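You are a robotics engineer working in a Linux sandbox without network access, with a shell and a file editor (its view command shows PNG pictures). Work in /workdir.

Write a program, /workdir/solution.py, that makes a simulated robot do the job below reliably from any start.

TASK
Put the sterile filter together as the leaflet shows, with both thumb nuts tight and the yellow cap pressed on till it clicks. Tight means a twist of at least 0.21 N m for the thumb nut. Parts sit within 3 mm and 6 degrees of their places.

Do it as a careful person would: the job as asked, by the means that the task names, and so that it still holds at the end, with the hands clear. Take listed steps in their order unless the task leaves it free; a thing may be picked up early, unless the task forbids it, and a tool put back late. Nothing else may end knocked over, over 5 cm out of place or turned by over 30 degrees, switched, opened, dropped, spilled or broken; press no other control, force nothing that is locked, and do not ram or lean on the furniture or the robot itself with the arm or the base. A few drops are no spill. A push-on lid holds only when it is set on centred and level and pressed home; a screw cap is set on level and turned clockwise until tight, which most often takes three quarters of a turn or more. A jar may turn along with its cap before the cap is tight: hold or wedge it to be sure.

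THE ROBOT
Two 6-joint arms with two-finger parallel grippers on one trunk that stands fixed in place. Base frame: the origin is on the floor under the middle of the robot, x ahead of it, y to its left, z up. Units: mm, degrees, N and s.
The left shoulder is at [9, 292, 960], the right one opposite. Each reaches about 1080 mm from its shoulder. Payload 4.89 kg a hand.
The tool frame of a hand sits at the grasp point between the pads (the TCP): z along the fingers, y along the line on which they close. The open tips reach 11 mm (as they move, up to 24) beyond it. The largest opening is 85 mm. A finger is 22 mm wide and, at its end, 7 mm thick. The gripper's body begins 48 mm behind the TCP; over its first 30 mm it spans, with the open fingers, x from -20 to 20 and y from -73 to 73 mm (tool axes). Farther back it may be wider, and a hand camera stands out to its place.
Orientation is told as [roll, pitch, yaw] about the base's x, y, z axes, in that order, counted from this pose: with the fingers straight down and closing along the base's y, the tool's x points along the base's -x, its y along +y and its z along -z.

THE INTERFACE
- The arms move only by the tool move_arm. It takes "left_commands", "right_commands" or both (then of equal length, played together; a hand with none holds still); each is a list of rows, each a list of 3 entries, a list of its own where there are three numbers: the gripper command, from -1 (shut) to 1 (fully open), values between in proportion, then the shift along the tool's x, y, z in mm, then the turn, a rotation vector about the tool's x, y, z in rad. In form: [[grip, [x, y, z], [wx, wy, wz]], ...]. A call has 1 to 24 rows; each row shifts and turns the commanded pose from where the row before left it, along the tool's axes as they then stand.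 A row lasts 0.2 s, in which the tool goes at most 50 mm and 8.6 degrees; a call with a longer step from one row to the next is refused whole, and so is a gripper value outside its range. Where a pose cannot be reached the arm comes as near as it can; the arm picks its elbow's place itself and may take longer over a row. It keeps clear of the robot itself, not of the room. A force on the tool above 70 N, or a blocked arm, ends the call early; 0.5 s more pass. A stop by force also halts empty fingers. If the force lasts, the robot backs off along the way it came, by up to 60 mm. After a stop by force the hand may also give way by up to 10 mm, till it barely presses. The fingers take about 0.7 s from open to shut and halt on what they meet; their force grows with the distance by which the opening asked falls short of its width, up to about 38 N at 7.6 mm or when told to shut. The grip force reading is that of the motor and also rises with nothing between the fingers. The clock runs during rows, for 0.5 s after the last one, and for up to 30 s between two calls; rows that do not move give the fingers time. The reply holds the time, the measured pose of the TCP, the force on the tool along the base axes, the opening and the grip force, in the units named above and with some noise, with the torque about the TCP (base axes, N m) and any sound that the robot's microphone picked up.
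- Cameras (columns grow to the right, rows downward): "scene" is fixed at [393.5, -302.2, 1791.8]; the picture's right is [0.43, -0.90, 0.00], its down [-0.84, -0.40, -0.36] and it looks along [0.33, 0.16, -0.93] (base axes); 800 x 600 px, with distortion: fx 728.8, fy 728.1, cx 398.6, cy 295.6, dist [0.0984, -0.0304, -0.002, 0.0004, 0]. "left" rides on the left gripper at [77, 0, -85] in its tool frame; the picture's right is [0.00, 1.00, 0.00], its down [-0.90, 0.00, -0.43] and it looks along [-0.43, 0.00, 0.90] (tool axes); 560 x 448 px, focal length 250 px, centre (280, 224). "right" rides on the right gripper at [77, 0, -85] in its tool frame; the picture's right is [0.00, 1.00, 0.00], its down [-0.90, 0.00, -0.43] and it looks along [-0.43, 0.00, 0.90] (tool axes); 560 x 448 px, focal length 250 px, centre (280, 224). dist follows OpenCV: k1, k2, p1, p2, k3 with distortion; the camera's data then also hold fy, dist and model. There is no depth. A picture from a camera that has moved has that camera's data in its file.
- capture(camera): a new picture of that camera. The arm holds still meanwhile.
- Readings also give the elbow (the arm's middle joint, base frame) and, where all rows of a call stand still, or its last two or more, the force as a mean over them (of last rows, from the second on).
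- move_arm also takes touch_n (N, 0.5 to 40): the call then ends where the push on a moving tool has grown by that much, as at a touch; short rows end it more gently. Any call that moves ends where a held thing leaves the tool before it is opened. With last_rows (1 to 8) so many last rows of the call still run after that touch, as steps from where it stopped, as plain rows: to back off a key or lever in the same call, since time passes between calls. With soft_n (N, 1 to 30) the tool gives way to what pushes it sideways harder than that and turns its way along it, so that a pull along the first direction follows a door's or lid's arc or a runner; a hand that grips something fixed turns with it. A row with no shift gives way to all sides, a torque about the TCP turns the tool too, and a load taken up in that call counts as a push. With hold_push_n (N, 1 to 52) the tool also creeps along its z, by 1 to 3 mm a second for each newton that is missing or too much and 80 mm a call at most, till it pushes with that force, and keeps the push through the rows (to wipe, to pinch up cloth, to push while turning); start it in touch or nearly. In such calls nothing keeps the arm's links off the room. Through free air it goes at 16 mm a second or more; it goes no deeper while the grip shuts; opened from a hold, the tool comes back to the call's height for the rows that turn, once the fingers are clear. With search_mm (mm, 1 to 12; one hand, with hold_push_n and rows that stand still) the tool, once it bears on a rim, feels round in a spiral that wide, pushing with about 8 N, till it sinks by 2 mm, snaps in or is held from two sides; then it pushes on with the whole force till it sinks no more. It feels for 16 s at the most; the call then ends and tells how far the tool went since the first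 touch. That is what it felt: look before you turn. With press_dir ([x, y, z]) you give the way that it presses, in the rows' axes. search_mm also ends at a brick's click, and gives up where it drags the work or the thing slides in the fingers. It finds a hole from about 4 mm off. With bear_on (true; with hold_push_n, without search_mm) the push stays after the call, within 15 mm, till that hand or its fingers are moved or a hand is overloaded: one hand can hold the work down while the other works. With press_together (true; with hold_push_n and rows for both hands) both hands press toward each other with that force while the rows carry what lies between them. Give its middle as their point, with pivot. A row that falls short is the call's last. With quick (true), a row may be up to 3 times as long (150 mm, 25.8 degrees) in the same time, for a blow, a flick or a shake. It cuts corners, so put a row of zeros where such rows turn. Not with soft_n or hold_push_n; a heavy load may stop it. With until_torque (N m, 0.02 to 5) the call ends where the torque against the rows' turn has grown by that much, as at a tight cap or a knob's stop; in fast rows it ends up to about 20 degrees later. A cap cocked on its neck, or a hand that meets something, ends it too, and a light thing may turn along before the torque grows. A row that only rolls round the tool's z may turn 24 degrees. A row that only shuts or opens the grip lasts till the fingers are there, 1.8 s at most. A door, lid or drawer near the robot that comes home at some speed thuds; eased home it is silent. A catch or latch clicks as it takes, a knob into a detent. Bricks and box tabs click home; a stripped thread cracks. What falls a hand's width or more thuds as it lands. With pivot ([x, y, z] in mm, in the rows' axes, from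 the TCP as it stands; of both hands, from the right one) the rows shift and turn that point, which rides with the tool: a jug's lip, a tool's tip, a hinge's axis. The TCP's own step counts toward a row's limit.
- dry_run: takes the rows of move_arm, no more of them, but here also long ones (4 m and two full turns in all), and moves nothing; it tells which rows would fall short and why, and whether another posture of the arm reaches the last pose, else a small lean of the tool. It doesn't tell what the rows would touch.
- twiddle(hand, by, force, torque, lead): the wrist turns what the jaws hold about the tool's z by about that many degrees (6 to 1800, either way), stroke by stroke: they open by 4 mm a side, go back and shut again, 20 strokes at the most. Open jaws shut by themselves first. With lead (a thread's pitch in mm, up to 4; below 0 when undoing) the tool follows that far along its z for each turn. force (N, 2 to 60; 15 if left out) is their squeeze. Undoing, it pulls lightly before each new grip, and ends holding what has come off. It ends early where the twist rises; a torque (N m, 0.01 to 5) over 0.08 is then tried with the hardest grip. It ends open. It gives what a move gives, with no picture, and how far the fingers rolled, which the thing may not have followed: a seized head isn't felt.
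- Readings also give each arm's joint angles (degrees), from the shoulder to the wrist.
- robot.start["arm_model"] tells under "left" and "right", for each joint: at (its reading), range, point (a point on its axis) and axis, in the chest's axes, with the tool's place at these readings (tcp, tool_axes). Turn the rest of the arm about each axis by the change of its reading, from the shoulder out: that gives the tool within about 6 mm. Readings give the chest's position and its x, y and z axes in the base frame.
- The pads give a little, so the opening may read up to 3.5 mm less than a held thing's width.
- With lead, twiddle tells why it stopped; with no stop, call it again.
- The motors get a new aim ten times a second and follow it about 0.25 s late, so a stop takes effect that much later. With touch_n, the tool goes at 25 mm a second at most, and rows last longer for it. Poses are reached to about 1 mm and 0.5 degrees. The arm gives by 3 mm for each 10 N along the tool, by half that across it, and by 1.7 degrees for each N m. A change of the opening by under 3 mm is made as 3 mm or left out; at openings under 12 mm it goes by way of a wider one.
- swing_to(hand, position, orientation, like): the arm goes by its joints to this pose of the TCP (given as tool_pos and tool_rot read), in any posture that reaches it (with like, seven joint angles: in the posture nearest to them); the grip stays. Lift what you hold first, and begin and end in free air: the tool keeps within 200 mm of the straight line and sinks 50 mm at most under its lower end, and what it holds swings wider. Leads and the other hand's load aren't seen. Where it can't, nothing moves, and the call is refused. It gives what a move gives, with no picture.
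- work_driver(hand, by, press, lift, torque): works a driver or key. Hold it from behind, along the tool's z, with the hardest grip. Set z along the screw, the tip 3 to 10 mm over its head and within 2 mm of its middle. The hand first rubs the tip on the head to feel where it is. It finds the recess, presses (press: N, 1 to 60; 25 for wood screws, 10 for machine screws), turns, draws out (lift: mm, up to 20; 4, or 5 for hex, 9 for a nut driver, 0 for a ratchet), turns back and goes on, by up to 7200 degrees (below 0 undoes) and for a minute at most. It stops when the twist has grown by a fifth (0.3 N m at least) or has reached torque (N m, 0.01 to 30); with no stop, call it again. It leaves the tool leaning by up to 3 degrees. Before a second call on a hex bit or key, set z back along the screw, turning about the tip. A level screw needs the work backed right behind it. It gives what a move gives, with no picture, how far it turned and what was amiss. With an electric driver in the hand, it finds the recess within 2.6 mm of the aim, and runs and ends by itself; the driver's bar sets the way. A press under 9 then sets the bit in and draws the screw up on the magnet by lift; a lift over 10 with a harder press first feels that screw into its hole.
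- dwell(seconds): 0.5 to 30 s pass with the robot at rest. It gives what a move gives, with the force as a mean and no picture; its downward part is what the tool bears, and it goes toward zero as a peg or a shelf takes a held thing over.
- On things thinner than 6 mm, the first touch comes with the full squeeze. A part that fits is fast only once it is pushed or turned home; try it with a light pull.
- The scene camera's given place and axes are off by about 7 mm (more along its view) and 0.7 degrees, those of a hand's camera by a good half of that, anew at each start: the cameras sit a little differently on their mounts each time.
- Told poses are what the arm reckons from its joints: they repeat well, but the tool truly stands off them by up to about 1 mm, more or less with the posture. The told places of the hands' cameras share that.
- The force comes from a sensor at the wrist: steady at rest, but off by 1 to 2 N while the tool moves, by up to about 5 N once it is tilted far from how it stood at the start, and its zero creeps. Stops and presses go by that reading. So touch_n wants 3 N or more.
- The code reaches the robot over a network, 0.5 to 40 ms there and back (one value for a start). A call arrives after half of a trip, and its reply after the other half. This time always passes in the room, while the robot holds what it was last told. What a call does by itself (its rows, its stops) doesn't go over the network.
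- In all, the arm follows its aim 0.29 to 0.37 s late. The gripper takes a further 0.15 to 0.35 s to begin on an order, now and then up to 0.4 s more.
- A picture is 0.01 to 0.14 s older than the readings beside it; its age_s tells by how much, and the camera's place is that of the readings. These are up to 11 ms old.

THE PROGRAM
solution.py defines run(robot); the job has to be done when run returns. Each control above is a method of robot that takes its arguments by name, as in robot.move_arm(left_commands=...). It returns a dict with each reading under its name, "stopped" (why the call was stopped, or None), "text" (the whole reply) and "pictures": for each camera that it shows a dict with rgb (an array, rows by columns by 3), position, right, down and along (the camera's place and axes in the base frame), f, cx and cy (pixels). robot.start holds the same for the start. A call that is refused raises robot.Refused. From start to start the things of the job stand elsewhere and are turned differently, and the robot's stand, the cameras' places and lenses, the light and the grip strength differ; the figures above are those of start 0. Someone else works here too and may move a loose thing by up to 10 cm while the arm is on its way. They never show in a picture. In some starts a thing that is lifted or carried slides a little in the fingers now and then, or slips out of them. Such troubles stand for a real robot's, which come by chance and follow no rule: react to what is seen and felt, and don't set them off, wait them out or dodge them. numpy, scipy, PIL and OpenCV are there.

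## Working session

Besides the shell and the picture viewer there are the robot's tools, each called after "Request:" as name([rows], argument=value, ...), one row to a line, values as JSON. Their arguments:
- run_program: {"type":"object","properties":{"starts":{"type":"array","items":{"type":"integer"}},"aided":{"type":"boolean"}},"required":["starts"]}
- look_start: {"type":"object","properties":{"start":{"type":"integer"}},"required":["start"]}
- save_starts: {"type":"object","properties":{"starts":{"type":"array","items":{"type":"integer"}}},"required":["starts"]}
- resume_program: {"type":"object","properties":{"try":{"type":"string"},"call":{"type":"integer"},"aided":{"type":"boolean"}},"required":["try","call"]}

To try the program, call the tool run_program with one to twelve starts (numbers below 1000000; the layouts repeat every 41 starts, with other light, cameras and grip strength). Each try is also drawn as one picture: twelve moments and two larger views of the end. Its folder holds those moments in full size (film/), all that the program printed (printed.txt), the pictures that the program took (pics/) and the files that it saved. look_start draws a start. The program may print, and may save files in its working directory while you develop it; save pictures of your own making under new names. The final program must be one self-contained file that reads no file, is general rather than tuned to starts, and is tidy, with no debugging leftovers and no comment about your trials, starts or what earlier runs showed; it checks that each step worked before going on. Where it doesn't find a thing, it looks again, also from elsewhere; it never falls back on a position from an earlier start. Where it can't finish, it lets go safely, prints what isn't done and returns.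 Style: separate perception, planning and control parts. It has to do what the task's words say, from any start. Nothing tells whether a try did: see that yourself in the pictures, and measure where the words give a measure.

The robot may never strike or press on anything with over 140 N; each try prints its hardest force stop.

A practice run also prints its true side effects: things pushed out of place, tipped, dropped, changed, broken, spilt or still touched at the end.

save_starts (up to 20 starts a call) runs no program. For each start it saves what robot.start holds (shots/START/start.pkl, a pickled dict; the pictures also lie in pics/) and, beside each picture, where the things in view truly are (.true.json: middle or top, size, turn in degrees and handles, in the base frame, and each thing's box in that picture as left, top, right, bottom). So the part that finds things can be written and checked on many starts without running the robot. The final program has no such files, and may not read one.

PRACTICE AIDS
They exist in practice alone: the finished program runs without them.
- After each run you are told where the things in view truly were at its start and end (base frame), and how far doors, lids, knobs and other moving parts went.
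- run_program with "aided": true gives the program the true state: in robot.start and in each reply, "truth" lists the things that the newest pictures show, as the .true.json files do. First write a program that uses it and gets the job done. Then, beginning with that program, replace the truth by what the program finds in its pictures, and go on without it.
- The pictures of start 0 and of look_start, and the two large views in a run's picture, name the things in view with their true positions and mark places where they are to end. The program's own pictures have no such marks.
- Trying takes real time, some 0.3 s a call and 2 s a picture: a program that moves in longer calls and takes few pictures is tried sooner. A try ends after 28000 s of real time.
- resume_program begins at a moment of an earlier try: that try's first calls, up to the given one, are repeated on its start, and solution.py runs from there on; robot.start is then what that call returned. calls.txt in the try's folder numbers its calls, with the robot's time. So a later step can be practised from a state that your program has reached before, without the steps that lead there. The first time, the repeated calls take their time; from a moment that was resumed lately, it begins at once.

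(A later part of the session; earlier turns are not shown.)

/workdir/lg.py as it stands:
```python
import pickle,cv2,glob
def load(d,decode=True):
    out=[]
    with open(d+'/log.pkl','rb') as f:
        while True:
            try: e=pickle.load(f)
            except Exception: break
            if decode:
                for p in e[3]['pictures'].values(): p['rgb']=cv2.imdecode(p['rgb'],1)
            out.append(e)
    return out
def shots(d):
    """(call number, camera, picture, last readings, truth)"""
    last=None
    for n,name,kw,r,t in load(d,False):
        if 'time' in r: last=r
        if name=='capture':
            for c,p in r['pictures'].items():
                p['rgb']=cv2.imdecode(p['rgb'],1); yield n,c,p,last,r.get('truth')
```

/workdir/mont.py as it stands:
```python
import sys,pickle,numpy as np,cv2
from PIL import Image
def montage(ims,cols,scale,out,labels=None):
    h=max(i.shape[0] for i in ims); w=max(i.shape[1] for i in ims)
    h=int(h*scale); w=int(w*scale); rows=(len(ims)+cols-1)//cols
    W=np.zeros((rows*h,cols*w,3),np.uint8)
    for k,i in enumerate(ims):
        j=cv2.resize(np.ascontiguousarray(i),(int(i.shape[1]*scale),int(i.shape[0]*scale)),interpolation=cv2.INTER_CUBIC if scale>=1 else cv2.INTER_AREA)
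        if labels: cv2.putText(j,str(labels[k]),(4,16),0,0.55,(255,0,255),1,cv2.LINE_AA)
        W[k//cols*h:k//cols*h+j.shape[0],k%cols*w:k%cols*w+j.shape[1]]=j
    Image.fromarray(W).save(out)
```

```bash
cd /workdir && cat src/d_world.py src/e_plan.py
```

```text
LEAST_SCORE = {BASE: 0.6, PLATE: 0.72, RING: 0.45}


@dataclass(eq=False)
class Part:
    kind: Kind
    frame: Frame = None     # None while it is in a hand or its place is unknown
    offset: float = 0.0     # of its seat along the base
    fitted: bool = False

    def features(self):
        """The convex solids that stand out above the main body, in the part's frame."""
        if self.kind is PLATE:
            return [post(11, 10, NIPPLE_HEIGHT)]
        if self.kind is BASE:
            nozzle = box_corners((-5, 5), (-54, 54), (22, 34))
            studs = [post(COLLAR_RADIUS, 14, STUD_HEIGHT, x) for x in (-STUD_OFFSET, STUD_OFFSET)]
            return studs + [post(CUP_RADIUS, 14, CUP_HEIGHT), nozzle]
        return []

    def shape(self):
        return [prism(polygon(self.kind), 0, self.kind.height)] + self.features()


class World:
    """What is known of the table and the things on it."""

    def __init__(self):
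        self.height = BENCH_HEIGHT
        self.low = self.high = self.leaflet = None
        self.base = Part(BASE)
        self.parts = [Part(kind) for kind in ORDER]
        self.plate = self.parts[ORDER.index(PLATE)]
        for nut, side in zip((part for part in self.parts if part.kind is NUT), (-1, 1)):
            nut.offset = side * STUD_OFFSET

    def placed(self):
        return [part for part in [self.base] + self.parts if part.frame is not None]

    def solids(self, *without):
        """The things on the table as convex solids."""
        solids = [part.frame.outer(solid) for part in self.placed() if part not in without for solid in part.shape()]
        return solids + ([] if self.leaflet is None else [leaflet_corners(self.leaflet)])

    def seat(self, part):
        return self.base.frame @ Frame.upright(part.offset, 0, part.kind.seat)

    def map_table(self, views):
        self.low, self.high, self.leaflet = find_table(views, self.height)

    def measure(self, part, views, frame, reach=6.0):
        """The fit of a part that stands on the table near this frame."""
        hidden = self.solids(part) + [frame.outer(solid) for solid in part.features()]
        return fit_outline(views, part.kind, frame, hidden, reach=reach)

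    def sight(self, part, views, near=None, within=140.0):
        """The frame of a part that stands on the table in any of these views, or None."""
        low, high = self.low - 2, self.high + 2
        if near is not None:
            low, high = np.maximum(low, near.origin[:2] - within), np.minimum(high, near.origin[:2] + within)
        leaflet = self.solids(*self.placed())
        others = [other for other in self.placed() if other is not part and not other.fitted]
        best = (0.0, None)
        for view in views if (low < high).all() else []:
            for score, frame in spot(view, part.kind, low, high, self.height, leaflet)[:4]:
                taken = any(depth_outside(other.kind, other.frame.inner(frame.origin)) < 5 for other in others)
                if taken or score < LEAST_SCORE.get(part.kind, 0.6):
                    continue
                fit = self.measure(part, [view], frame)
                merit = score + fit.support * fit.visible + 0.3 * min(view.scale(frame.origin), 1.0)
                if near is not None:
                    merit -= np.linalg.norm(frame.origin[:2] - near.origin[:2]) / 300
                if fit.support > 0.55 and fit.visible > 0.4 and merit > best[0]:
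                    best = (merit, fit.frame)
        return best[1]

    def track(self, view):
        """Follows the loose parts that this view shows well; those that are gone become unknown."""
        for part in [part for part in self.parts if part.frame is not None and not part.fitted]:
            if view.scale(part.frame.origin) > 0.7:
                fit = self.measure(part, [view], part.frame)
                if fit.visible > 0.85 and fit.support < 0.25:
                    part.frame = self.sight(part, [view], part.frame)

    def follow_filter(self, view, hidden):
        """Corrects the filter's place from a view from above. False if it is not about where it was."""
        mark = self.plate if self.plate.fitted else self.base
        hidden = hidden + self.solids(mark) + [mark.frame.outer(solid) for solid in mark.features()]
        fit = fit_outline([view], mark.kind, mark.frame, hidden, stiffness=0.5)
        dbg("filter", fit.frame.origin[:2], "%.2f %.2f %.2f" % (fit.frame.yaw, fit.support, fit.visible), fit.doubt)
        if fit.support < 0.7 or fit.doubt.max() > 0.7:
            return False
        self.move_filter(Frame.upright(*fit.frame.origin[:2], self.height, fit.frame.yaw))
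        return True

    def move_filter(self, frame):
        yaw = self.base.frame.yaw
        self.base.frame = Frame.upright(*frame.origin, yaw + wrapped(frame.yaw - yaw, 180))
        for part in self.parts:
            if part.fitted:
                part.frame = self.seat(part)


# ======================================================================================
# Planning. An aim is a pose of the TCP: (x, y, z, yaw, pitch).
# ======================================================================================

SHOULDER = np.array([60.0, -420.0, 960.0])      # the right one; the left arm is its mirror image
UPPER_ARM, FOREARM, WRIST_OFFSET, WRIST_LINK, TOOL_LENGTH = 425.0, 392.0, 134.0, 100.0, 242.0
LONGEST_STRETCH, WRIST_RANGE = 804.0, 166.0
MIRROR = {"right": np.array([1, 1, 1]), "left": np.array([1, -1, 1])}
PARKED = {"right": np.array([500.0, -330, 1030, 0, 0]), "left": np.array([450.0, 330, 1070, 0, 0])}
TRAVEL_MARGIN, WORK_MARGIN = 14.0, 2.5
STAND_OFF = 58.0


def tool_axes(aims):
    return Rotation.from_euler("ZY", np.asarray(aims)[..., 3:], degrees=True).as_matrix() * (-1, 1, -1)


def tool_frame(aim):
    return Frame(np.array(aim[:3], float), tool_axes(aim))


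def shifted(aim, shift):
    return aim + np.r_[shift, 0, 0]


def backed_off(aims, distance=STAND_OFF):
    return aims - distance * tool_axes(aims)[..., 2] @ np.eye(3, 5)


def toward_shoulder(side, aim):
    way = (SHOULDER * MIRROR[side] - aim[:3]) * (1, 1, 0)
    return way / np.linalg.norm(way)


def effort(a, b):
    """About how far any point of the hand travels between two aims."""
    return np.linalg.norm((b - a) * (1, 1, 1, 1.5, 3))


def arm_balls(side, aims):
    """Balls (x, y, z, radius) that cover the arm at each aim, and whether the arm reaches it."""
    axes = tool_axes(aims) * MIRROR[side][:, None]
    fingers = axes[:, :, 2]
    wrist = aims[:, :3] * MIRROR[side] - TOOL_LENGTH * fingers - SHOULDER
    spread = np.maximum(np.hypot(wrist[:, 0], wrist[:, 1]), WRIST_OFFSET)
    heading = np.arctan2(wrist[:, 1], wrist[:, 0]) - np.arcsin(WRIST_OFFSET / spread)
    ahead = np.c_[np.cos(heading), np.sin(heading), 0 * heading]
    across = np.cross(UP, ahead)
    link = np.cross(fingers, across)
    link /= np.linalg.norm(link, axis=1, keepdims=True)
    end = wrist - WRIST_LINK * link - WRIST_OFFSET * across
    stretch = np.linalg.norm(end, axis=1, keepdims=True)
    along = (stretch ** 2 + UPPER_ARM ** 2 - FOREARM ** 2) / (2 * stretch)
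    rise = np.sqrt(np.maximum(UPPER_ARM ** 2 - along ** 2, 0))
    elbow = (along * end + rise * np.cross(end, across)) / stretch
    balls = [(elbow + 138 * across, 72), (elbow, 68), (end - 15 * across, 41), (end + 65 * across, 45),
             (wrist - 115 * link, 45), (wrist - 55 * link, 45)]
    balls += [(elbow + (end - elbow) * share + 7 * across, 50) for share in np.arange(1, 8) / 8]
    balls = np.stack([np.c_[(centre + SHOULDER) * MIRROR[side], np.full(len(aims), radius)]
                      for centre, radius in balls], axis=1)
    roll_ok = -(axes[:, :, 0] * link).sum(axis=1) > np.cos(np.radians(WRIST_RANGE))
    roll_ok &= abs(np.degrees(heading) - aims[:, 3] * MIRROR[side][1]) < WRIST_RANGE
    return balls, (stretch[:, 0] < LONGEST_STRETCH) & (stretch[:, 0] > 250) & roll_ok


def hand_balls(opening):
    """Balls (x, y, z, radius) that cover the hand, in the tool frame."""
    tip, half = fingertip_reach(opening), opening / 2
    finger = [(x, half + 3.5, tip - 4, 4) for x in (-7.5, 0, 7.5)]
    finger += [(x, half + 7, tip - back, 7) for x in (-5, 5) for back in (13, 23, 33)]
    finger += [(x, half + 17, tip - 53, 15) for x in (-5, 5)]
    finger += [(0, half * 0.5 + 31, -62, 21), (0, 42, -82, 22), (0, 14, -72, 23)]
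    body = [(81, 0, -100, 25), (52, 0, -108, 16), (-38, 0, -102, 23), (0, 0, -118, 39), (0, 0, -145, 40)]
    body += [(0, 0, z, 44) for z in (-175, -205, -235, -265)]
    return np.r_[finger, np.array(finger) * (1, -1, 1, 1), body]


def part_balls(kind, frame):
    """Points round a part's body, as balls without radius."""
    corners = polygon(kind)
    edges = zip(corners, np.roll(corners, -1, axis=0))
    rim = np.concatenate([np.linspace(a, b, int(np.linalg.norm(b - a) / 12) + 1, endpoint=False) for a, b in edges])
    points = frame.outer(prism(rim, 0, kind.height))
    return np.c_[points, np.zeros(len(points))]


def bounding_planes(corners):
    """The planes that touch a convex solid on its faces and along its sharp edges."""
    hull = ConvexHull(corners)
    faces = hull.equations[:, :3]
    edges = (faces[:, None] + faces[hull.neighbors]).reshape(-1, 3)
    lengths = np.linalg.norm(edges, axis=1, keepdims=True)
    normals = np.unique(np.r_[faces, (edges / lengths)[lengths[:, 0] < 1.9]].round(4) + 0.0, axis=0)
    return np.c_[normals, -(corners @ normals.T).max(axis=0)]


class Space:
    """The free space between the things on the table, the two walls and the neighbouring bench."""

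    def __init__(self, world, *without):
        self.floor = world.height
        (front, right), (back, left) = world.low, world.high
        room = [box_corners((-900, 2000), (right - 900, right - 20), (0, 2500)),
                box_corners((back + 20, back + 900), (-1500, 1500), (0, 2500)),
                box_corners((-900, front - 45), (right - 900, right + 5), (0, 2500)),
                box_corners((front - 400, back), (left + 80, left + 900), (0, self.floor + 70)),
                box_corners((front - 400, back), (left + 200, left + 900), (0, self.floor + 150)),
                leaflet_corners(Frame.upright(front + 12, left + 120 + LEAFLET_WIDTH / 2, self.floor + 5))]
        self.faces = [bounding_planes(corners) for corners in room + world.solids(*without)]

    def gap(self, balls):
        """The distance from each ball to the nearest solid."""
        points = np.c_[balls[..., :3].reshape(-1, 3), np.ones(balls[..., 0].size)].T
        nearest = np.min([(faces @ points).max(axis=0) for faces in self.faces], axis=0)
        return nearest.reshape(balls.shape[:-1]) - balls[..., 3]

    def clearance(self, side, aims, body):
        """The room left round the arm and the body's balls at each aim; -inf where it is out of reach."""
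        aims = np.atleast_2d(aims)
        arm, possible = arm_balls(side, aims)
        centres = body[:, :3] @ tool_axes(aims).transpose(0, 2, 1) + aims[:, None, :3]
        hand = np.dstack([centres, np.tile(body[:, 3], (len(aims), 1))])
        possible &= (hand[..., 2] - hand[..., 3]).min(axis=1) > self.floor - 0.5
        room = np.full(len(aims), -np.inf)
        if possible.any():
            room[possible] = self.gap(np.concatenate([arm, hand], axis=1)[possible]).min(axis=1)
        return room

    def within_reach(self, side, aim, body, margin):
        """The aim, drawn toward the robot as far as is needed to leave this margin; or None."""
        ways = (toward_shoulder(side, aim), np.array([0, 1, 0]) * MIRROR[side])
        shifts = sorted(itertools.product(range(0, 200, 10), range(0, 120, 20)), key=sum)
        aims = np.array([shifted(aim, np.dot(shift, ways)) for shift in shifts])
        good = np.flatnonzero(self.clearance(side, aims, body) > margin)
        return aims[good[0]] if len(good) else None

    def route(self, side, start, goal, body):
        """The aims of a short way to the goal that keeps as clear of things as it can."""
        for margin in (TRAVEL_MARGIN, 6.0, 1.0):
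            way = self._search(side, start, goal, body, margin)
            if way:
                return way
        raise Trouble(f"the {side} hand finds no free way")

    def _search(self, side, start, goal, body, margin):
        """A lazy best-first search over raised and drawn-back copies of the two ends."""
        ends = np.clip(self.clearance(side, [start, goal], body) - 1, -30, margin)

        def is_free(a, b):
            aims = np.linspace(a, b, int(effort(a, b) / 10) + 2)
            away = [np.linalg.norm(aims[:, :3] - end[:3], axis=1) for end in (start, goal)]
            needed = np.minimum(*(end + 0.12 * np.maximum(far - 25, 0) for end, far in zip(ends, away)))
            enough = self.clearance(side, aims, body) >= np.minimum(needed, margin)
            return (enough | [effort(aim, start) < 12 for aim in aims]).all()

        stops = []
        for end, other in ((start, goal), (goal, start)):
            middle = np.r_[(end[:2] + other[:2]) / 2, end[2:]]
            heights = {max(end[2], self.floor + height) for height in (0, 140, 215, 260, 330)}
            inward = shifted(end, (0, 80, 0) * MIRROR[side])
            for place, z, back, turn in itertools.product((end, middle, inward), heights, (0, 70, 170), (end, other)):
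                stops.append(shifted(np.r_[place[:2], z, turn[3:]], back * toward_shoulder(side, place)))
        stops = np.unique(np.round(stops, 3), axis=0)
        nodes = [start, goal, *stops[self.clearance(side, stops, body) > ends.min()]]
        queue, reached = [(0.0, 0.0, (0,))], set()
        while queue:
            _, cost, path = heapq.heappop(queue)
            last = path[-1]
            if last in reached or (last and not is_free(nodes[path[-2]], nodes[last])):
                continue
            if last == 1:
                return [nodes[i] for i in path[1:]]
            reached.add(last)
            for i in set(range(len(nodes))) - reached:
                onward = cost + effort(nodes[last], nodes[i]) + 60
                heapq.heappush(queue, (onward + 1.3 * effort(nodes[i], goal), onward, path + (i,)))
        return None


@dataclass(frozen=True)
class Hold:
    """Where the fingers take a part."""
    width: float
    tip: float          # height of the fingertips over the part's underside
    any_yaw: bool = True


# The first hold is the one for fitting the part; a second one serves only to fetch it.
HOLDS = {BASE: [Hold(2 * CUP_RADIUS, 24)], DISC: [Hold(46, 4.5)], RING: [Hold(56, 3)], BARREL: [Hold(56, 28)],
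         SEAL: [Hold(54, 5)], PLATE: [Hold(56, 1.5, any_yaw=False), Hold(9, 17.5)], NUT: [Hold(30, 4)],
         CAP: [Hold(20, 4)]}


@dataclass
class Grasp:
    side: str
    hold: Hold
    aim: np.ndarray
    before: np.ndarray      # the aim from which the hand goes straight in
    opening: float
    merit: float


def grasp_aims(hold, frame, turns):
    """The aims at which the pads lie on a part's middle, for these rows of (yaw, pitch)."""
    turns = np.atleast_2d(turns)
    lean = np.radians(abs(turns[:, 1:]))
    tip = np.where((lean == 0) | (hold.tip > 10), hold.tip, 2)
    pad_points = frame.origin + UP * (tip + 11 * np.sin(lean) + 6 * np.cos(lean))
    return backed_off(np.c_[pad_points, turns], fingertip_reach(hold.width) - 6)


def plan_grasp(space, side, hold, frame, pitches=(0,), usual_yaw=0.0, rise=STAND_OFF, margin=WORK_MARGIN):
    """The roomiest way for a hand to come down on a part at this frame, or None."""
    yaws = np.arange(-200, 201, 5.0) if hold.any_yaw else wrapped(frame.yaw, 180) + np.array([-180, 0, 180])
    every_aim = grasp_aims(hold, frame, list(itertools.product(yaws, pitches)))
    grasps = []
    for play in (18, 8):
        body = hand_balls(hold.width + play)
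        room_there = space.clearance(side, every_aim, body)
        aims, room_there = every_aim[room_there >= margin], room_there[room_there >= margin]
        if not len(aims):
            continue
        approaches = [shifted(aims, rise * UP)]
        if any(pitches):
            approaches += [backed_off(aims), shifted(aims, (-rise / 2, 0, rise))]
        for befores in approaches:
            rooms = [space.clearance(side, between, body) for between in np.linspace(aims, befores, int(rise / 19) + 1)[1:]]
            room = np.min(rooms + [room_there], axis=0)
            merit = (np.minimum(room, 18) + 0.6 * play - 0.25 * abs(aims[:, 4]) - 0.02 * abs(aims[:, 3] - usual_yaw)
                     - 100 * (room < margin))
            best = merit.argmax()
            if room[best] >= margin:
                grasps.append(Grasp(side, hold, aims[best], befores[best], hold.width + play, merit[best]))
    return max(grasps, key=lambda grasp: grasp.merit, default=None)


def plan_fetch(space, kind, frame, margin=WORK_MARGIN):
    """The best grasp by either hand, leaning as need be, or None."""
    grasps = [plan_grasp(space, side, hold, frame, range(-51, 52, 3), margin=margin)
              for side in MIRROR for hold in HOLDS[kind]]
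    return max(filter(None, grasps), default=None,
               key=lambda grasp: grasp.merit + 3 * (grasp.side == "right") + 6 * (grasp.hold is HOLDS[kind][0]))


def plan_set_down(world, part, taken, keep_off=0.0):
    """A free place, within the right hand's upright reach, for a held part, and the grasp there."""
    space, kind, base = Space(world, part), part.kind, world.base.frame
    places = plan_grid(world.low + 45, world.high - 45, 20).reshape(-1, 2)
    detour = np.linalg.norm(places - taken.aim[:2], axis=1) + 0.7 * np.linalg.norm(places - base.origin[:2], axis=1)
    for room in (35, 20, 8):
        for place, yaw in itertools.product(places[np.argsort(detour)], (0,) if kind.is_round else (0, 90, 45, 135)):
            frame = Frame.upright(*place, world.height, yaw)
            rim = part_balls(kind, frame)
            on_table = (rim[:, :2] > world.low + 12).all() and (rim[:, :2] < world.high - 12).all()
            if not on_table or space.gap(rim).min() < room or depth_outside(BASE, base.inner(rim[:, :3])).min() < keep_off:
                continue
            nearby = [frame] + [Frame(frame.origin + shift, frame.axes) for shift in ((20, 15, 0), (0, -15, 0))]
            if all(plan_grasp(space, "right", HOLDS[kind][0], near) for near in nearby[::-1]):
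                grasp = plan_grasp(space, taken.side, taken.hold, frame, (taken.aim[4],), taken.aim[3])
                if grasp:
                    return frame, grasp
    raise Trouble(f"there is no free place for the {kind.name}")


def studs_in_reach(base):
    """Whether the right hand can stand upright over both studs."""
    aims = [np.r_[base.outer([x, 0, STUD_HEIGHT + 50]), 0, 0] for x in (-STUD_OFFSET, STUD_OFFSET)]
    return arm_balls("right", np.array(aims))[1].all()


def plan_base_shift(world):
    """The least shift that brings the studs within reach, and the parts that lie in its way."""
    base = world.base.frame
    loose = [part for part in world.placed() if part is not world.base and not part.fitted]
    fixtures = Space(world, *world.placed())
    options = []
    for bearing in range(-60, 61, 10):
        way = about_z(bearing) @ toward_shoulder("right", base.origin)
        distance = next((d for d in range(0, 300, 3) if studs_in_reach(Frame(base.origin + d * way, base.axes))), None)
        if distance is None:
            continue
        sweep = [Frame(base.origin + d * way, base.axes) for d in np.linspace(4, distance + 6, 8)]
        rims = np.concatenate([part_balls(BASE, frame) for frame in sweep])
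        if fixtures.gap(rims).min() > 3 and (rims[:, :2] > world.low).all():
            blockers = [part for part in loose if depth_outside(part.kind, part.frame.inner(rims[:, :3])).min() < 22]
            options.append((distance + 12 * len(blockers), (distance + 6) * way, blockers))
    if not options:
        raise Trouble("the base cannot be brought within reach")
    return min(options, key=lambda option: option[0])[1:]


def plan_overlook(space, side, target, height, body, now):
    """An aim near the present one that puts the camera about straight over the target."""
    aims, costs = [], []
    for yaw, pitch, aside in itertools.product(range(-180, 181, 15), (0, -12, -24), (0, 25, 50)):
        aim = np.r_[target[:2], height, yaw, pitch]
        aim[:2] += (tool_axes(aim) @ ((aside, 0, 0) - CAMERA_PLACE))[:2]
        aims.append(aim)
        costs.append(effort(now, aim) + 2 * aside)
    good = space.clearance(side, np.array(aims), body) > TRAVEL_MARGIN
    if not good.any():
        raise Trouble("there is no room to look at the filter")
    return aims[np.where(good, costs, np.inf).argmin()]


def lookouts(world, side):
    """Aims from which a hand's camera overlooks the table, the most telling ones first."""
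    (front, right), left, z = world.low, world.high[1], world.height + 305
    if side == "left":
        return np.array([(front + 130, left - 110, z, 0, -8), (front + 230, left - 90, z, 0, -20)])
    return np.array([(front + 140, right + 245, z, 0, -8), (front + 140, right + 430, z, 0, -8),
                     (front + 250, right + 230, z, -25, -20), (front + 170, right + 530, z - 60, 70, -10),
                     (front + 200, right + 300, z - 60, -90, 0), (front + 60, right + 400, z - 60, 0, 0)])


def calibration_aims(base):
    """Aims that show the base from many sides and in many parts of the picture."""
    around = [(-10, 0, 275, -135, 0), (0, -70, 205, -90, 0), (-20, 60, 205, -70, -20), (-50, 100, 205, 0, -12),
              (55, 0, 205, 0, 0), (-50, -100, 205, 0, -12), (-20, -60, 205, 70, -20), (0, 70, 205, 90, 0),
              (-10, 0, 275, 135, 0)]
    return [shifted(np.array(aim, float), base.origin) for aim in around]
```

```bash
cd /workdir && cat src/f_control.py src/g_job.py
```

```text
# ======================================================================================
# Control
# ======================================================================================

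MOST_ROWS = 24


class Dropped(Trouble):
    """A held part has left the fingers."""


class Bumped(Trouble):
    """The arm has met something that it did not expect."""


class Hand:
    """One arm with its gripper and camera."""

    def __init__(self, robot, side):
        self.robot, self.side = robot, side
        self.reply = robot.start
        self.camera = Camera()
        self.asked_opening = self.opening
        self.commanded = self.frame

    def reading(self, name):
        return np.array(self.reply[f"{self.side}_{name}"], float)

    @property
    def opening(self):
        return float(np.clip(self.reading("width"), 0, 85))

    @property
    def frame(self):
        axes = Rotation.from_euler("xyz", self.reading("tool_rot"), degrees=True).as_matrix() * (-1, 1, -1)
        return Frame(self.reading("tool_pos"), axes)

    def aim_of(self, frame):
        """A frame near the present one as an aim, with the yaw counted as the wrist is wound."""
        yaw, pitch, _ = Rotation.from_matrix(frame.axes * (-1, 1, -1)).as_euler("ZYX", degrees=True)
        joints = self.reading("joint angles")
        wound = (joints[0] - joints[-1]) * MIRROR[self.side][1]
        return np.r_[frame.origin, wound + wrapped(yaw - wound), pitch]

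    @property
    def aim(self):
        return self.aim_of(self.frame)

    def look(self):
        picture = self.robot.capture(camera=self.side)["pictures"][self.side]
        return View(self.camera, picture, self.reading("tool_pos"), self.opening)

    def _send(self, frames, **options):
        """Plays one row for each frame. True if the call ended at a touch or twist that was asked for."""
        rows, grip = [], self.asked_opening / 42.5 - 1
        for before, after in zip([self.commanded] + frames, frames):
            step = before.inverse() @ after
            rows.append([grip, step.origin.round(4).tolist(), Rotation.from_matrix(step.axes).as_rotvec().round(7).tolist()])
        self.reply = self.robot.move_arm(**{f"{self.side}_commands": rows}, **options)
        stopped = self.reply["stopped"]
        self.commanded = self.frame if stopped else frames[-1]
        if stopped and "asked" not in stopped and "search_mm" not in options:
            raise (Bumped if "force" in stopped or "blocked" in stopped else Dropped)(stopped)
        return bool(stopped)

    def move(self, aim, stride=36.0, **options):
        """Goes straight to an aim, easing in and out. True if a touch or twist ended it early."""
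        start = self.aim_of(self.commanded)
        length = max(effort(start, aim) / stride, np.linalg.norm((aim - start)[3:]) / 8)
        if options:
            shares = np.linspace(0, 1, int(length) + 2)[1:]
        else:
            count = int(length) + 3
            speeds = np.minimum(np.minimum(np.arange(count), np.arange(count)[::-1]) + 1, 3)
            shares = np.r_[np.cumsum(speeds) / speeds.sum(), 1]
        frames = [tool_frame(start + (aim - start) * share) for share in shares]
        for first in range(0, len(frames), MOST_ROWS):
            if self._send(frames[first:first + MOST_ROWS], **options):
                return True
        miss = self.commanded.inverse() @ self.frame
        if np.linalg.norm(miss.origin) > 8:
            self.commanded = self.frame
            raise Bumped(f"the {self.side} arm fell short of its aim")
        turn = Rotation.from_matrix(miss.axes).as_rotvec(degrees=True)
        self.commanded = self.commanded.nudged(0.6 * np.r_[miss.origin, turn])
        return False

    def settle(self, aim, point=(0, 0, 20), tolerance=0.3):
        """Works off what friction in the joints leaves of the way, as measured at a point of the tool."""
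        for _ in range(5):
            miss = self.frame.outer(point) - tool_frame(aim).outer(point)
            if np.linalg.norm(miss * (1, 1, 0.3)) < tolerance and abs(self.aim[3] - aim[3]) < tolerance:
                break
            self.move(aim)

    def grip(self, opening):
        self.asked_opening = float(np.clip(opening, 0, 85))
        self._send([self.commanded])

    def feel_round(self, push):
        """Lets a held part that rests on a rim find its way in."""
        self._send([self.commanded] * 4, hold_push_n=push, search_mm=4)
        self.commanded = self.frame

    def twiddle(self, degrees, torque):
        """Screws on what is between the fingers. True once it takes this torque."""
        self.reply = self.robot.twiddle(hand=self.side, by=degrees, lead=THREAD_PITCH, torque=torque)
        self.commanded, self.asked_opening = self.frame, self.opening
        return "torque asked" in (self.reply["stopped"] or "")


# ======================================================================================
# The job
# ======================================================================================

NUT_TORQUE = 0.32
MOST_TRIES = 8


@dataclass
class Load:
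    """A part in a hand."""
    part: Part
    grasp: Grasp
    frame: Frame        # in the tool frame


class Job:
    def __init__(self, robot):
        self.hands = {side: Hand(robot, side) for side in MIRROR}
        self.right, self.left = self.hands["right"], self.hands["left"]
        self.world = World()
        self.load = None

    # ---- getting about ----

    def body(self, hand):
        balls = hand_balls(hand.opening)
        if self.load and self.load.grasp.side == hand.side:
            balls = np.r_[balls, part_balls(self.load.part.kind, self.load.frame)]
        return balls

    def travel(self, hand, goal):
        for aim in Space(self.world).route(hand.side, hand.aim, goal, self.body(hand)):
            hand.move(aim, 26.0 if self.load else 38.0)

    def park(self, hand):
        if effort(hand.aim, PARKED[hand.side]) > 10:
            self.travel(hand, PARKED[hand.side])

    def use(self, side):
        """The hand of this side, with the other one out of its way."""
        self.park(self.left if side == "right" else self.right)
        return self.hands[side]

    def look_from(self, hand, aims, margin=25):
        """A view from each of these aims, or from as near to it as there is room."""
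        for aim in aims:
            aim = Space(self.world).within_reach(hand.side, aim, self.body(hand), margin)
            if aim is not None:
                self.travel(self.use(hand.side), aim)
                yield hand.look()

    # ---- finding things ----

    def survey(self):
        world, views = self.world, {}
        for hand, first in ((self.left, (600, 100, 1080, 0, -15)), (self.right, (600, -310, 1080, 0, -15))):
            hand.move(np.array([min(hand.aim[0], first[0]), *first[1:3], 0, 0], float))
            hand.move(np.array(first, float))
            views[hand] = [hand.look()]
        world.map_table(views[self.left] + views[self.right])
        self.travel(self.left, lookouts(world, "left")[0])
        views[self.left].append(self.left.look())
        views[self.right] += self.look_from(self.right, lookouts(world, "right")[:2], 40)
        world.base.frame = world.sight(world.base, views[self.right][1:]) or self.search(world.base)
        close_views = self.calibrate_right()
        world.map_table(views[self.right] + close_views)
        for part in world.parts:
            part.frame = world.sight(part, views[self.right] + close_views[::4])
        self.calibrate_left(views[self.left])
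        world.map_table(views[self.right] + close_views + views[self.left])
        for part in world.parts:
            part.frame = part.frame or world.sight(part, views[self.left]) or self.search(part)
        dbg("table", world.low, world.high, world.height, world.leaflet.outer([96, 0, 0]), world.leaflet.yaw, self.right.camera.error, self.left.camera.error)
        dbg([(p.kind.name, p.frame.origin[:2].round(1).tolist()) for p in world.placed()])

    def calibrate_right(self):
        """Finds the right camera's mounting error and the table's height from views of the base's drain."""
        world, base = self.world, self.world.base
        for _ in range(3):
            views, sightings, drain = [], [], base.frame.outer([0, 0, DRAIN_HEIGHT])
            for view in self.look_from(self.right, calibration_aims(base.frame), 28):
                views.append(view)
                frame = world.sight(base, [view], base.frame)
                if frame is not None:
                    base.frame = frame
                    pixel = find_drain(view, frame, [frame.outer(stud) for stud in base.features()[:2]])
                    sightings += [] if pixel is None else [(view, drain, pixel)]
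            if len(sightings) >= 6:
                shift, misses = calibrate(self.right.camera, sightings, points_known=False)
                dbg("calib", len(views), misses, drain + shift)
                if (misses < 0.6).sum() >= max(6, len(misses) - 2):
                    world.height += shift[2]
                    near = Frame(drain + shift - DRAIN_HEIGHT * UP, base.frame.axes)
                    base.frame = world.measure(base, views, near).frame
                    return views
            base.frame = self.search(base)
        raise Trouble("the camera could not be calibrated")

    def calibrate_left(self, views):
        """Finds the left camera's mounting error from things that the right one has measured."""
        sightings = []
        for view, part in itertools.product(views, self.world.placed()):
            seen, top = self.world.sight(part, [view], part.frame, within=28), part.kind.height * UP
            if seen is not None:
                sightings.append((view, part.frame.origin + top, view.project(seen.origin + top)))
        dbg("left", calibrate(self.left.camera, sightings, points_known=True))

    def search(self, part):
        """Looks for a part from all over the table."""
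        for hand in (self.right, self.left):
            for view in self.look_from(hand, lookouts(self.world, hand.side)):
                frame = self.world.sight(part, [view])
                if frame is not None:
                    return frame
        raise Trouble(f"the {part.kind.name} is not to be found")

    def locate_filter(self):
        """Measures from above where the base stands now, by the head plate once that covers it."""
        world, hand = self.world, self.use("right")
        for _ in range(4):
            height = world.height + (235 if world.plate.fitted else 200) + (self.load.frame.origin[2] - 25 if self.load else 0)
            self.travel(hand, plan_overlook(Space(world), "right", world.base.frame.origin, height, self.body(hand), hand.aim))
            view = hand.look()
            held = [(view.tool @ self.load.frame).outer(solid) for solid in self.load.part.shape()] if self.load else []
            if world.follow_filter(view, held):
                return view
            world.move_filter(world.sight(world.base, [view], world.base.frame) or self.search(world.base))
        raise Trouble("the base could not be measured")

    # ---- handling parts ----

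    def take(self, part, plan):
        """Grips a part as the plan says, planning anew while it is seen elsewhere. None if there is no plan."""
        world = self.world
        for _ in range(MOST_TRIES):
            part.frame = part.frame or self.search(part)
            grasp = plan(Space(world, part), part)
            if grasp is None:
                return None
            hand = self.use(grasp.side)
            hand.grip(grasp.opening)
            self.travel(hand, grasp.before)
            view, expected = hand.look(), part.frame
            part.frame = world.sight(part, [view], expected)
            dbg("take", part.kind.name, grasp.side, grasp.aim, grasp.opening, expected.origin[:2], part.frame and part.frame.origin[:2])
            world.track(view)
            if part.frame is None or np.linalg.norm(part.frame.origin - expected.origin) > 3:
                continue
            turned = 0 if grasp.hold.any_yaw else wrapped(part.frame.yaw - grasp.aim[3], 180)
            if abs(turned) > 3:
                continue
            change = grasp_aims(grasp.hold, part.frame, grasp.aim[3:] + (turned, 0))[0] - grasp.aim
            grasp.aim, grasp.before = grasp.aim + change, grasp.before + change
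            if not hand.move(grasp.aim, 5.0, touch_n=7):
                hand.settle(grasp.aim, tolerance=0.6)
                frame = hand.frame.inverse() @ part.frame
                hand.grip(grasp.hold.width - 9)
                dbg("gripped", hand.opening, hand.reading("grasp_force"), frame.origin)
                if -3.5 < hand.opening - grasp.hold.width < 1.5:
                    frame.origin[1] = 0
                    self.load, part.frame = Load(part, grasp, frame), None
                    return grasp
                hand.grip(grasp.opening)
            hand.move(grasp.before)
        raise Trouble(f"the {part.kind.name} could not be gripped")

    def let_go(self, opening, away):
        """Opens the fingers where the load stands and backs off to an aim."""
        hand, part = self.hands[self.load.grasp.side], self.load.part
        frame = hand.frame @ self.load.frame
        hand.grip(opening)
        self.load, part.frame = None, Frame.upright(*frame.origin[:2], self.world.height, frame.yaw)
        hand.move(away, 20.0)

    def set_down(self, keep_off=0.0):
        """Puts the load on a free place where the right hand can take it upright."""
        hand = self.hands[self.load.grasp.side]
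        _, there = plan_set_down(self.world, self.load.part, self.load.grasp, keep_off)
        self.travel(hand, there.before)
        hand.move(shifted(there.aim, 8 * UP), 5.0, touch_n=5) or hand.move(shifted(there.aim, -4 * UP), 1.5, touch_n=4)
        self.let_go(there.opening, there.before)

    def fetch(self, part, keep_off=0.0):
        grasp = self.take(part, lambda space, part: plan_fetch(space, part.kind, part.frame) or plan_fetch(space, part.kind, part.frame, -1))
        if grasp is None:
            raise Trouble(f"the {part.kind.name} is out of reach")
        self.hands[grasp.side].move(grasp.before, 20.0)
        self.set_down(keep_off)

    def pick_up(self, part):
        """Lifts a part upright with the right hand, fetching it nearer first if need be."""
        for _ in range(3):
            grasp = self.take(part, lambda space, part: plan_grasp(space, "right", HOLDS[part.kind][0], part.frame))
            if grasp is not None:
                self.check_load(self.right.look())
                self.right.move(grasp.before, 20.0)
                self.check_load(self.right.look())
                return
            self.fetch(part)
        raise Trouble(f"the {part.kind.name} could not be brought within reach")

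    def check_load(self, view):
        load = self.load
        start = view.tool @ Frame(load.frame.origin, np.diag([-1.0, 1, -1]))
        fit = fit_outline([view], load.part.kind, start, free=(0, 1, 2) + (() if load.part.kind.is_round else (4, 5)), reach=8)
        now = view.tool.inverse() @ fit.frame
        dbg("load", load.part.kind.name, now.origin - load.frame.origin, now.axes[:, 0] * 57.3, "%.2f %.2f" % (fit.support, fit.visible))

    def draw_base_near(self):
        """Slides the base toward the robot until the right hand can stand over both studs."""
        world = self.world
        for _ in range(MOST_TRIES):
            if studs_in_reach(world.base.frame):
                return
            shift, blockers = plan_base_shift(world)
            if blockers:
                self.fetch(blockers[0], keep_off=np.linalg.norm(shift) + 35)
                continue
            grasp = self.take(world.base, lambda space, base: plan_grasp(space, "right", HOLDS[BASE][0], base.frame, range(-30, 31, 3), rise=150))
            if grasp is None:
                break
            self.right.move(shifted(grasp.aim, shift), 4.0, touch_n=25)
            self.let_go(grasp.opening, self.right.aim + grasp.before - grasp.aim)
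            self.locate_filter()
        raise Trouble("the base cannot be brought within reach")

    # ---- fitting parts ----

    def seat_load(self):
        """Lowers the load into its seat and returns the grasp there."""
        world, hand, load = self.world, self.right, self.load
        kind = load.part.kind
        rest = RESTS.get(kind, kind.seat)
        for attempt in range(3):
            self.check_load(self.locate_filter())
            seat = world.seat(load.part).nudged([0, 0, rest - kind.seat, 0, 0, 0])
            there = plan_grasp(Space(world), "right", load.grasp.hold, seat, usual_yaw=hand.aim[3], rise=max(40, 170 - rest), margin=0.5)
            if there is None:
                raise Trouble(f"there is no room to fit the {kind.name}")
            there.aim[:3] = seat.origin - tool_axes(there.aim) @ load.frame.origin
            above = shifted(there.aim, (LEAD_IN[kind] + 5) * UP)
            self.travel(hand, there.before)
            hand.move(above, 20.0)
            self.check_load(hand.look())
            hand.settle(above, load.frame.origin)
            touched = hand.move(shifted(there.aim, -4 * UP), 1.2, touch_n=5)
            proud = hand.aim[2] - there.aim[2]
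            dbg("seat", kind.name, there.aim, hand.frame.outer(load.frame.origin) - seat.origin, touched, hand.reading("force"))
            if proud > 1.5 and attempt:
                hand.feel_round(8)
                proud = hand.aim[2] - there.aim[2]
                dbg("felt", hand.frame.outer(load.frame.origin) - seat.origin, hand.reply["stopped"])
            if touched and proud < 1.5:
                return there
            hand.move(there.before, 20.0)
        raise Trouble(f"the {kind.name} does not go into its seat")

    def fit(self, part):
        world, hand = self.world, self.right
        self.pick_up(part)
        there = self.seat_load()
        if part.kind is NUT:
            for turn in (1800, 900):
                tight = hand.twiddle(turn, NUT_TORQUE)
                dbg("twiddle", hand.reply["stopped"], hand.reply.get("fingers rolled"), hand.aim)
                if tight:
                    break
            there.before[3] = hand.aim[3]
        if part.kind is CAP:
            hand.move(shifted(hand.aim, -10 * UP), 0.5, touch_n=14)
            dbg("press", hand.aim - there.aim, hand.reading("force"), hand.reply.get("heard"))
        self.let_go(there.opening, there.before)
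        part.frame, part.fitted = world.seat(part), True
        fit = fit_outline([hand.look()], part.kind, part.frame)
        dbg("verify", part.kind.name, fit.frame.origin - part.frame.origin, "%.2f %.2f" % (fit.support, fit.visible))

    def assemble(self):
        self.survey()
        self.draw_base_near()
        for part in self.world.parts:
            for _ in range(3):
                try:
                    self.fit(part)
                    break
                except Dropped as trouble:
                    dbg("DROPPED", trouble)
                    hand = self.hands[self.load.grasp.side]
                    hand.look()
                    self.load = None
                    hand.grip(85)
        self.park(self.right)


RESTS = {NUT: THREAD_START, CAP: 141.0}
LEAD_IN = {DISC: 3, RING: 6, BARREL: 5, SEAL: 3, PLATE: 24, NUT: 7, CAP: 10}


def run(robot):
    job = Job(robot)
    try:
        job.assemble()
    except Trouble as trouble:
        print("Not done:", trouble)
```

```bash
cd /workdir && cat dev.py recorder.py && ls runs && ls tmp | head -80
```

```text
import glob,sys,pickle
sys.path.insert(0,'/workdir')
for f in sorted(glob.glob('/workdir/src/*.py')): exec(compile(open(f).read(),f,'exec'))
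import lg
from mont import montage
np.set_printoptions(precision=2,suppress=True,linewidth=200)
def old_views(d,cal=True):
    cam=Camera(); L=pickle.load(open(f'/workdir/runs/{d}/log.pkl','rb'))
    if cal: cam.error=np.load('/workdir/tmp/cal1.npy')[3:]; cam.calibrated=True
    for l in L:
        if 'right_tool_pos' not in l[2]:
            p=l[1]; R=np.array([p['right'],p['down'],p['along']]).T@CAMERA_AXES.T; l[2]['right_tool_pos']=p['position']-R@CAMERA_PLACE; l[2]['right_width']=85
    return [(l[0],View(cam,l[1],l[2]['right_tool_pos'],l[2]['right_width']),l[3] if len(l)>3 else None) for l in L]
def log_views(d):
    cams={'left':Camera(),'right':Camera()}; out=[]; T={}
    for n,c,p,last,t in lg.shots(d):
        v=View(cams[c],p,last[c+'_tool_pos'],last[c+'_width']); v.n=n; v.side=c; v.truth=t; out.append(v)
        for q in t or []: T[(q['name'],tuple(q.get('centre',[0])))]=q
    return out,list(T.values())
SURVEYS=sorted(glob.glob('/workdir/runs/009*')+glob.glob('/workdir/runs/010*'))
NAMES={BASE:'filter base',DISC:'porous support disc',RING:'membrane ring',BARREL:'filter barrel',SEAL:'stepped seal',PLATE:'head plate',NUT:'thumb nut',CAP:'inlet cap'}
def grey(a,lo=0,hi=1): return np.repeat((np.clip((a-lo)/(hi-lo),0,1)*255).astype(np.uint8)[...,None],3,2)
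def edge(v,m):
    im=(255*(v.rgb/255.)**0.6).astype(np.uint8); e=cv2.morphologyEx(m,cv2.MORPH_GRADIENT,np.ones((2,2)))>0; im[e]=(255,0,255); return im
def draw(v,kind,frame,size=120,z=4,hidden=()):
    pts,_=outline(kind,frame.inner(v.eye().origin)); uv=v.project(frame.outer(pts)); c=((uv.min(0)+uv.max(0))/2).round()
    M=np.array([[z,0,size*z/2-c[0]*z],[0,z,size*z/2-c[1]*z]],float); im=cv2.warpAffine((255*(v.rgb/255.)**0.7).astype(np.uint8),M,(int(size*z),int(size*z)),flags=cv2.INTER_CUBIC)
    ok=sample(v.clear(hidden),uv)>.99
    for p,o in zip(uv,ok): cv2.circle(im,tuple((M@[*p,1]).round().astype(int)),1,(255,0,255) if o else (0,255,255),-1)
    return im
def fit_dims(kind,groups,iters=10):
    """groups: list of [frame, [(view,hidden)...]]; frames and RIMS are fitted together"""
    free=(0,1) if kind.is_round else (0,1,5); moves=np.eye(6)[list(free)]; nf=len(free)
    D=np.array(RIMS[kind],float); D0=D.copy(); nd=D.size
    lay=[[(v,cv2.GaussianBlur(v.contrast(kind.colour),(0,0),0.7),v.clear(h)) for v,h in g[1]] for g in groups]
    for it in range(iters):
        win=3 if it<3 else 1.5; A=[];b=[];w=[]
        for gi,g in enumerate(groups):
            for l in lay[gi]:
                v=l[0]; RIMS[kind]=D; sl,off,wt,seen=edge_offsets(*l,kind,g[0],moves,win); e=g[0].inner(v.eye().origin)
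                p,n=outline(kind,e); px=v.project(g[0].outer(p)); al=v.project(g[0].outer(p+0.1*np.cross(UP,n)))-px; al/=np.linalg.norm(al,axis=1,keepdims=True); out=al[:,::-1]*(-1,1)
                J=np.zeros((len(p),nd+nf*len(groups))); J[:,nd+gi*nf:nd+gi*nf+nf]=sl
                for j in range(nd):
                    E=D.copy(); E.flat[j]+=0.1; RIMS[kind]=E; J[:,j]=((v.project(g[0].outer(outline(kind,e)[0]))-px)*out).sum(1)/0.1
                A.append(J); b.append(off); w.append(wt/(1+(2*off/win)**2))
        A,b,w=map(np.concatenate,(A,b,w)); N=A.T@(A*w[:,None]); N+=np.eye(len(N))*0.3; x=np.linalg.solve(N,A.T@(w*b))*1.3
        D+=x[:nd].reshape(D.shape)
        for gi,g in enumerate(groups): g[0]=g[0].nudged(x[nd+gi*nf:nd+gi*nf+nf]@moves)
    RIMS[kind]=D; print(kind.name,sum(len(g[1]) for g in groups),D.round(2).tolist(),'+-',np.sqrt(np.diag(np.linalg.inv(N)))[:nd]*0.3,'rms %.2f'%np.sqrt((w*b*b).sum()/w.sum()),groups[0][0].origin)
def world_n(n):
    lo,lp,ly,ps=pickle.load(open('/workdir/tmp/worlds.pkl','rb'))[n]; w=World(); w.low=lo; w.high=lo+(480,800); w.leaflet=Frame.upright(*lp,ly)
    for p,(o,y) in zip([w.base]+w.parts,ps): p.frame=Frame.upright(*o,y)
    return w
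def why(sp,side,aim,body):
    arm,ok=arm_balls(side,aim[None]); B=np.r_[arm[0],np.c_[tool_frame(aim).outer(body[:,:3]),body[:,3]]]
    G=np.array([(f@np.c_[B[:,:3],np.ones(len(B))].T).max(0)-B[:,3] for f in sp.faces]); o=np.argsort(G.min(1))[:3]
    return ok[0],[(int(i),int(G[i].argmin()),round(float(G[i].min()),1),B[G[i].argmin()].round().tolist()) for i in o]
dbg=print
class Run:
    def __init__(s,d):
        s.d=d if '/' in d else sorted(glob.glob(f'/workdir/runs/*{d}'))[-1]; s.log=lg.load(s.d,False); s.st={}
        with open(s.d+'/state.pkl','rb') as f:
            while True:
                try: e=pickle.load(f); s.st[e['n']]=e
                except Exception: break
        s.ns=sorted(s.st)
    def view(s,n,final=False):
        e=s.st[n]; c=Camera(); ee=[q for q in s.st.values() if q['side']==e['side']][-1] if final else e
        c.error,c.calibrated,c.table_hue=ee['err'],ee['cal'],e['hue']; p=dict(s.log[n][3]['pictures'][e['side']]); p['rgb']=cv2.imdecode(p['rgb'],1)
        return View(c,p,e['tcp'],e['w'])
    def world(s,n):
        e=s.st[n]; w=World(); F=lambda f:f and Frame(*f); w.height,w.low,w.high,w.leaflet=e['height'],e['low'],e['high'],F(e['leaflet'])
        for p,(f,fit) in zip([w.base]+w.parts,e['parts']): p.frame,p.fitted=F(f),fit
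        w.load=e['load'] and (([w.base]+w.parts)[e['load'][0]],F(e['load'][1])); return w
    def truth(s,n,kind): return [q for q in s.log[n][3].get('truth') or [] if q['name']==NAMES[kind]]
def gam(v): return (255*(v.rgb/255.)**.7).astype(np.uint8)


# ---- development only: records every call ----
import pickle as _pk, time as _tm
class _Rec:
    def __init__(s, robot):
        s._r = robot; s.start = robot.start; s.Refused = robot.Refused; s._f = open('log.pkl', 'wb'); s._n = 0
        s._put('start', {}, robot.start)
    def _put(s, name, kw, r):
        r = dict(r)
        r['pictures'] = {k: dict(v, rgb=cv2.imencode('.png', v['rgb'], [cv2.IMWRITE_PNG_COMPRESSION, 1])[1]) for k, v in r.get('pictures', {}).items()}
        _pk.dump((s._n, name, kw, r, _tm.time()), s._f); s._f.flush(); s._n += 1
    def __getattr__(s, name):
        f = getattr(s._r, name)
        def call(**kw):
            r = f(**kw); s._put(name, kw, r); return r
        return call
_run = run
def run(robot):
    rec = _Rec(robot)
    import builtins, traceback
    np.set_printoptions(precision=2, suppress=True, linewidth=250)
    f = open('dbg.txt', 'w')
    def dbg(*a):
        builtins.print('#%d' % (rec._n - 1), *a, file=f, flush=True)
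    def both(*a):
        dbg(*a); builtins.print('#%d' % (rec._n - 1), *a)
    globals()['dbg'] = dbg; globals()['print'] = both
    look = Hand.look; st = open('state.pkl', 'wb'); init = Job.__init__; jobs = []
    def init2(s, r): init(s, r); jobs.append(s)
    def look2(h):
        v = look(h); w = jobs[0].world; ld = jobs[0].load; fr = lambda f: f and (f.origin.copy(), f.axes.copy())
        _pk.dump(dict(n=rec._n - 1, side=h.side, err=h.camera.error, cal=h.camera.calibrated, hue=h.camera.table_hue, tcp=v.tool.origin, w=v.opening, height=w.height, low=w.low, high=w.high, leaflet=fr(w.leaflet),
                      parts=[(fr(p.frame), p.fitted) for p in [w.base] + w.parts], load=ld and (([w.base] + w.parts).index(ld.part), fr(ld.frame))), st); st.flush()
        return v
    Hand.look = look2; Job.__init__ = init2
    try: _run(rec)
    except Exception: dbg(traceback.format_exc()); raise
003_start22
004_start0
005_start0
006_start0
007_start0
008_start0
009_start1
009_start10
009_start13
009_start15
009_start3
009_start6
010_start41
010_start43
010_start48
010_start55
010_start58
010_start60
010_start61
010_start63
010_start64
010_start66
010_start67
010_start69
011_start63
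012_start0
012_start13
012_start43
012_start60
a.png
b.png
cal0.npy
cal1.npy
lay.py
m.png
m0.png
m1.png
m2.png
mkw.py
mount.py
st.py
t1.py
t10.py
t11.py
t2.py
t3.py
t4.py
t5.py
t6.py
t7.py
t8.py
t9.py
v1.py
v2.py
worlds.pkl
```

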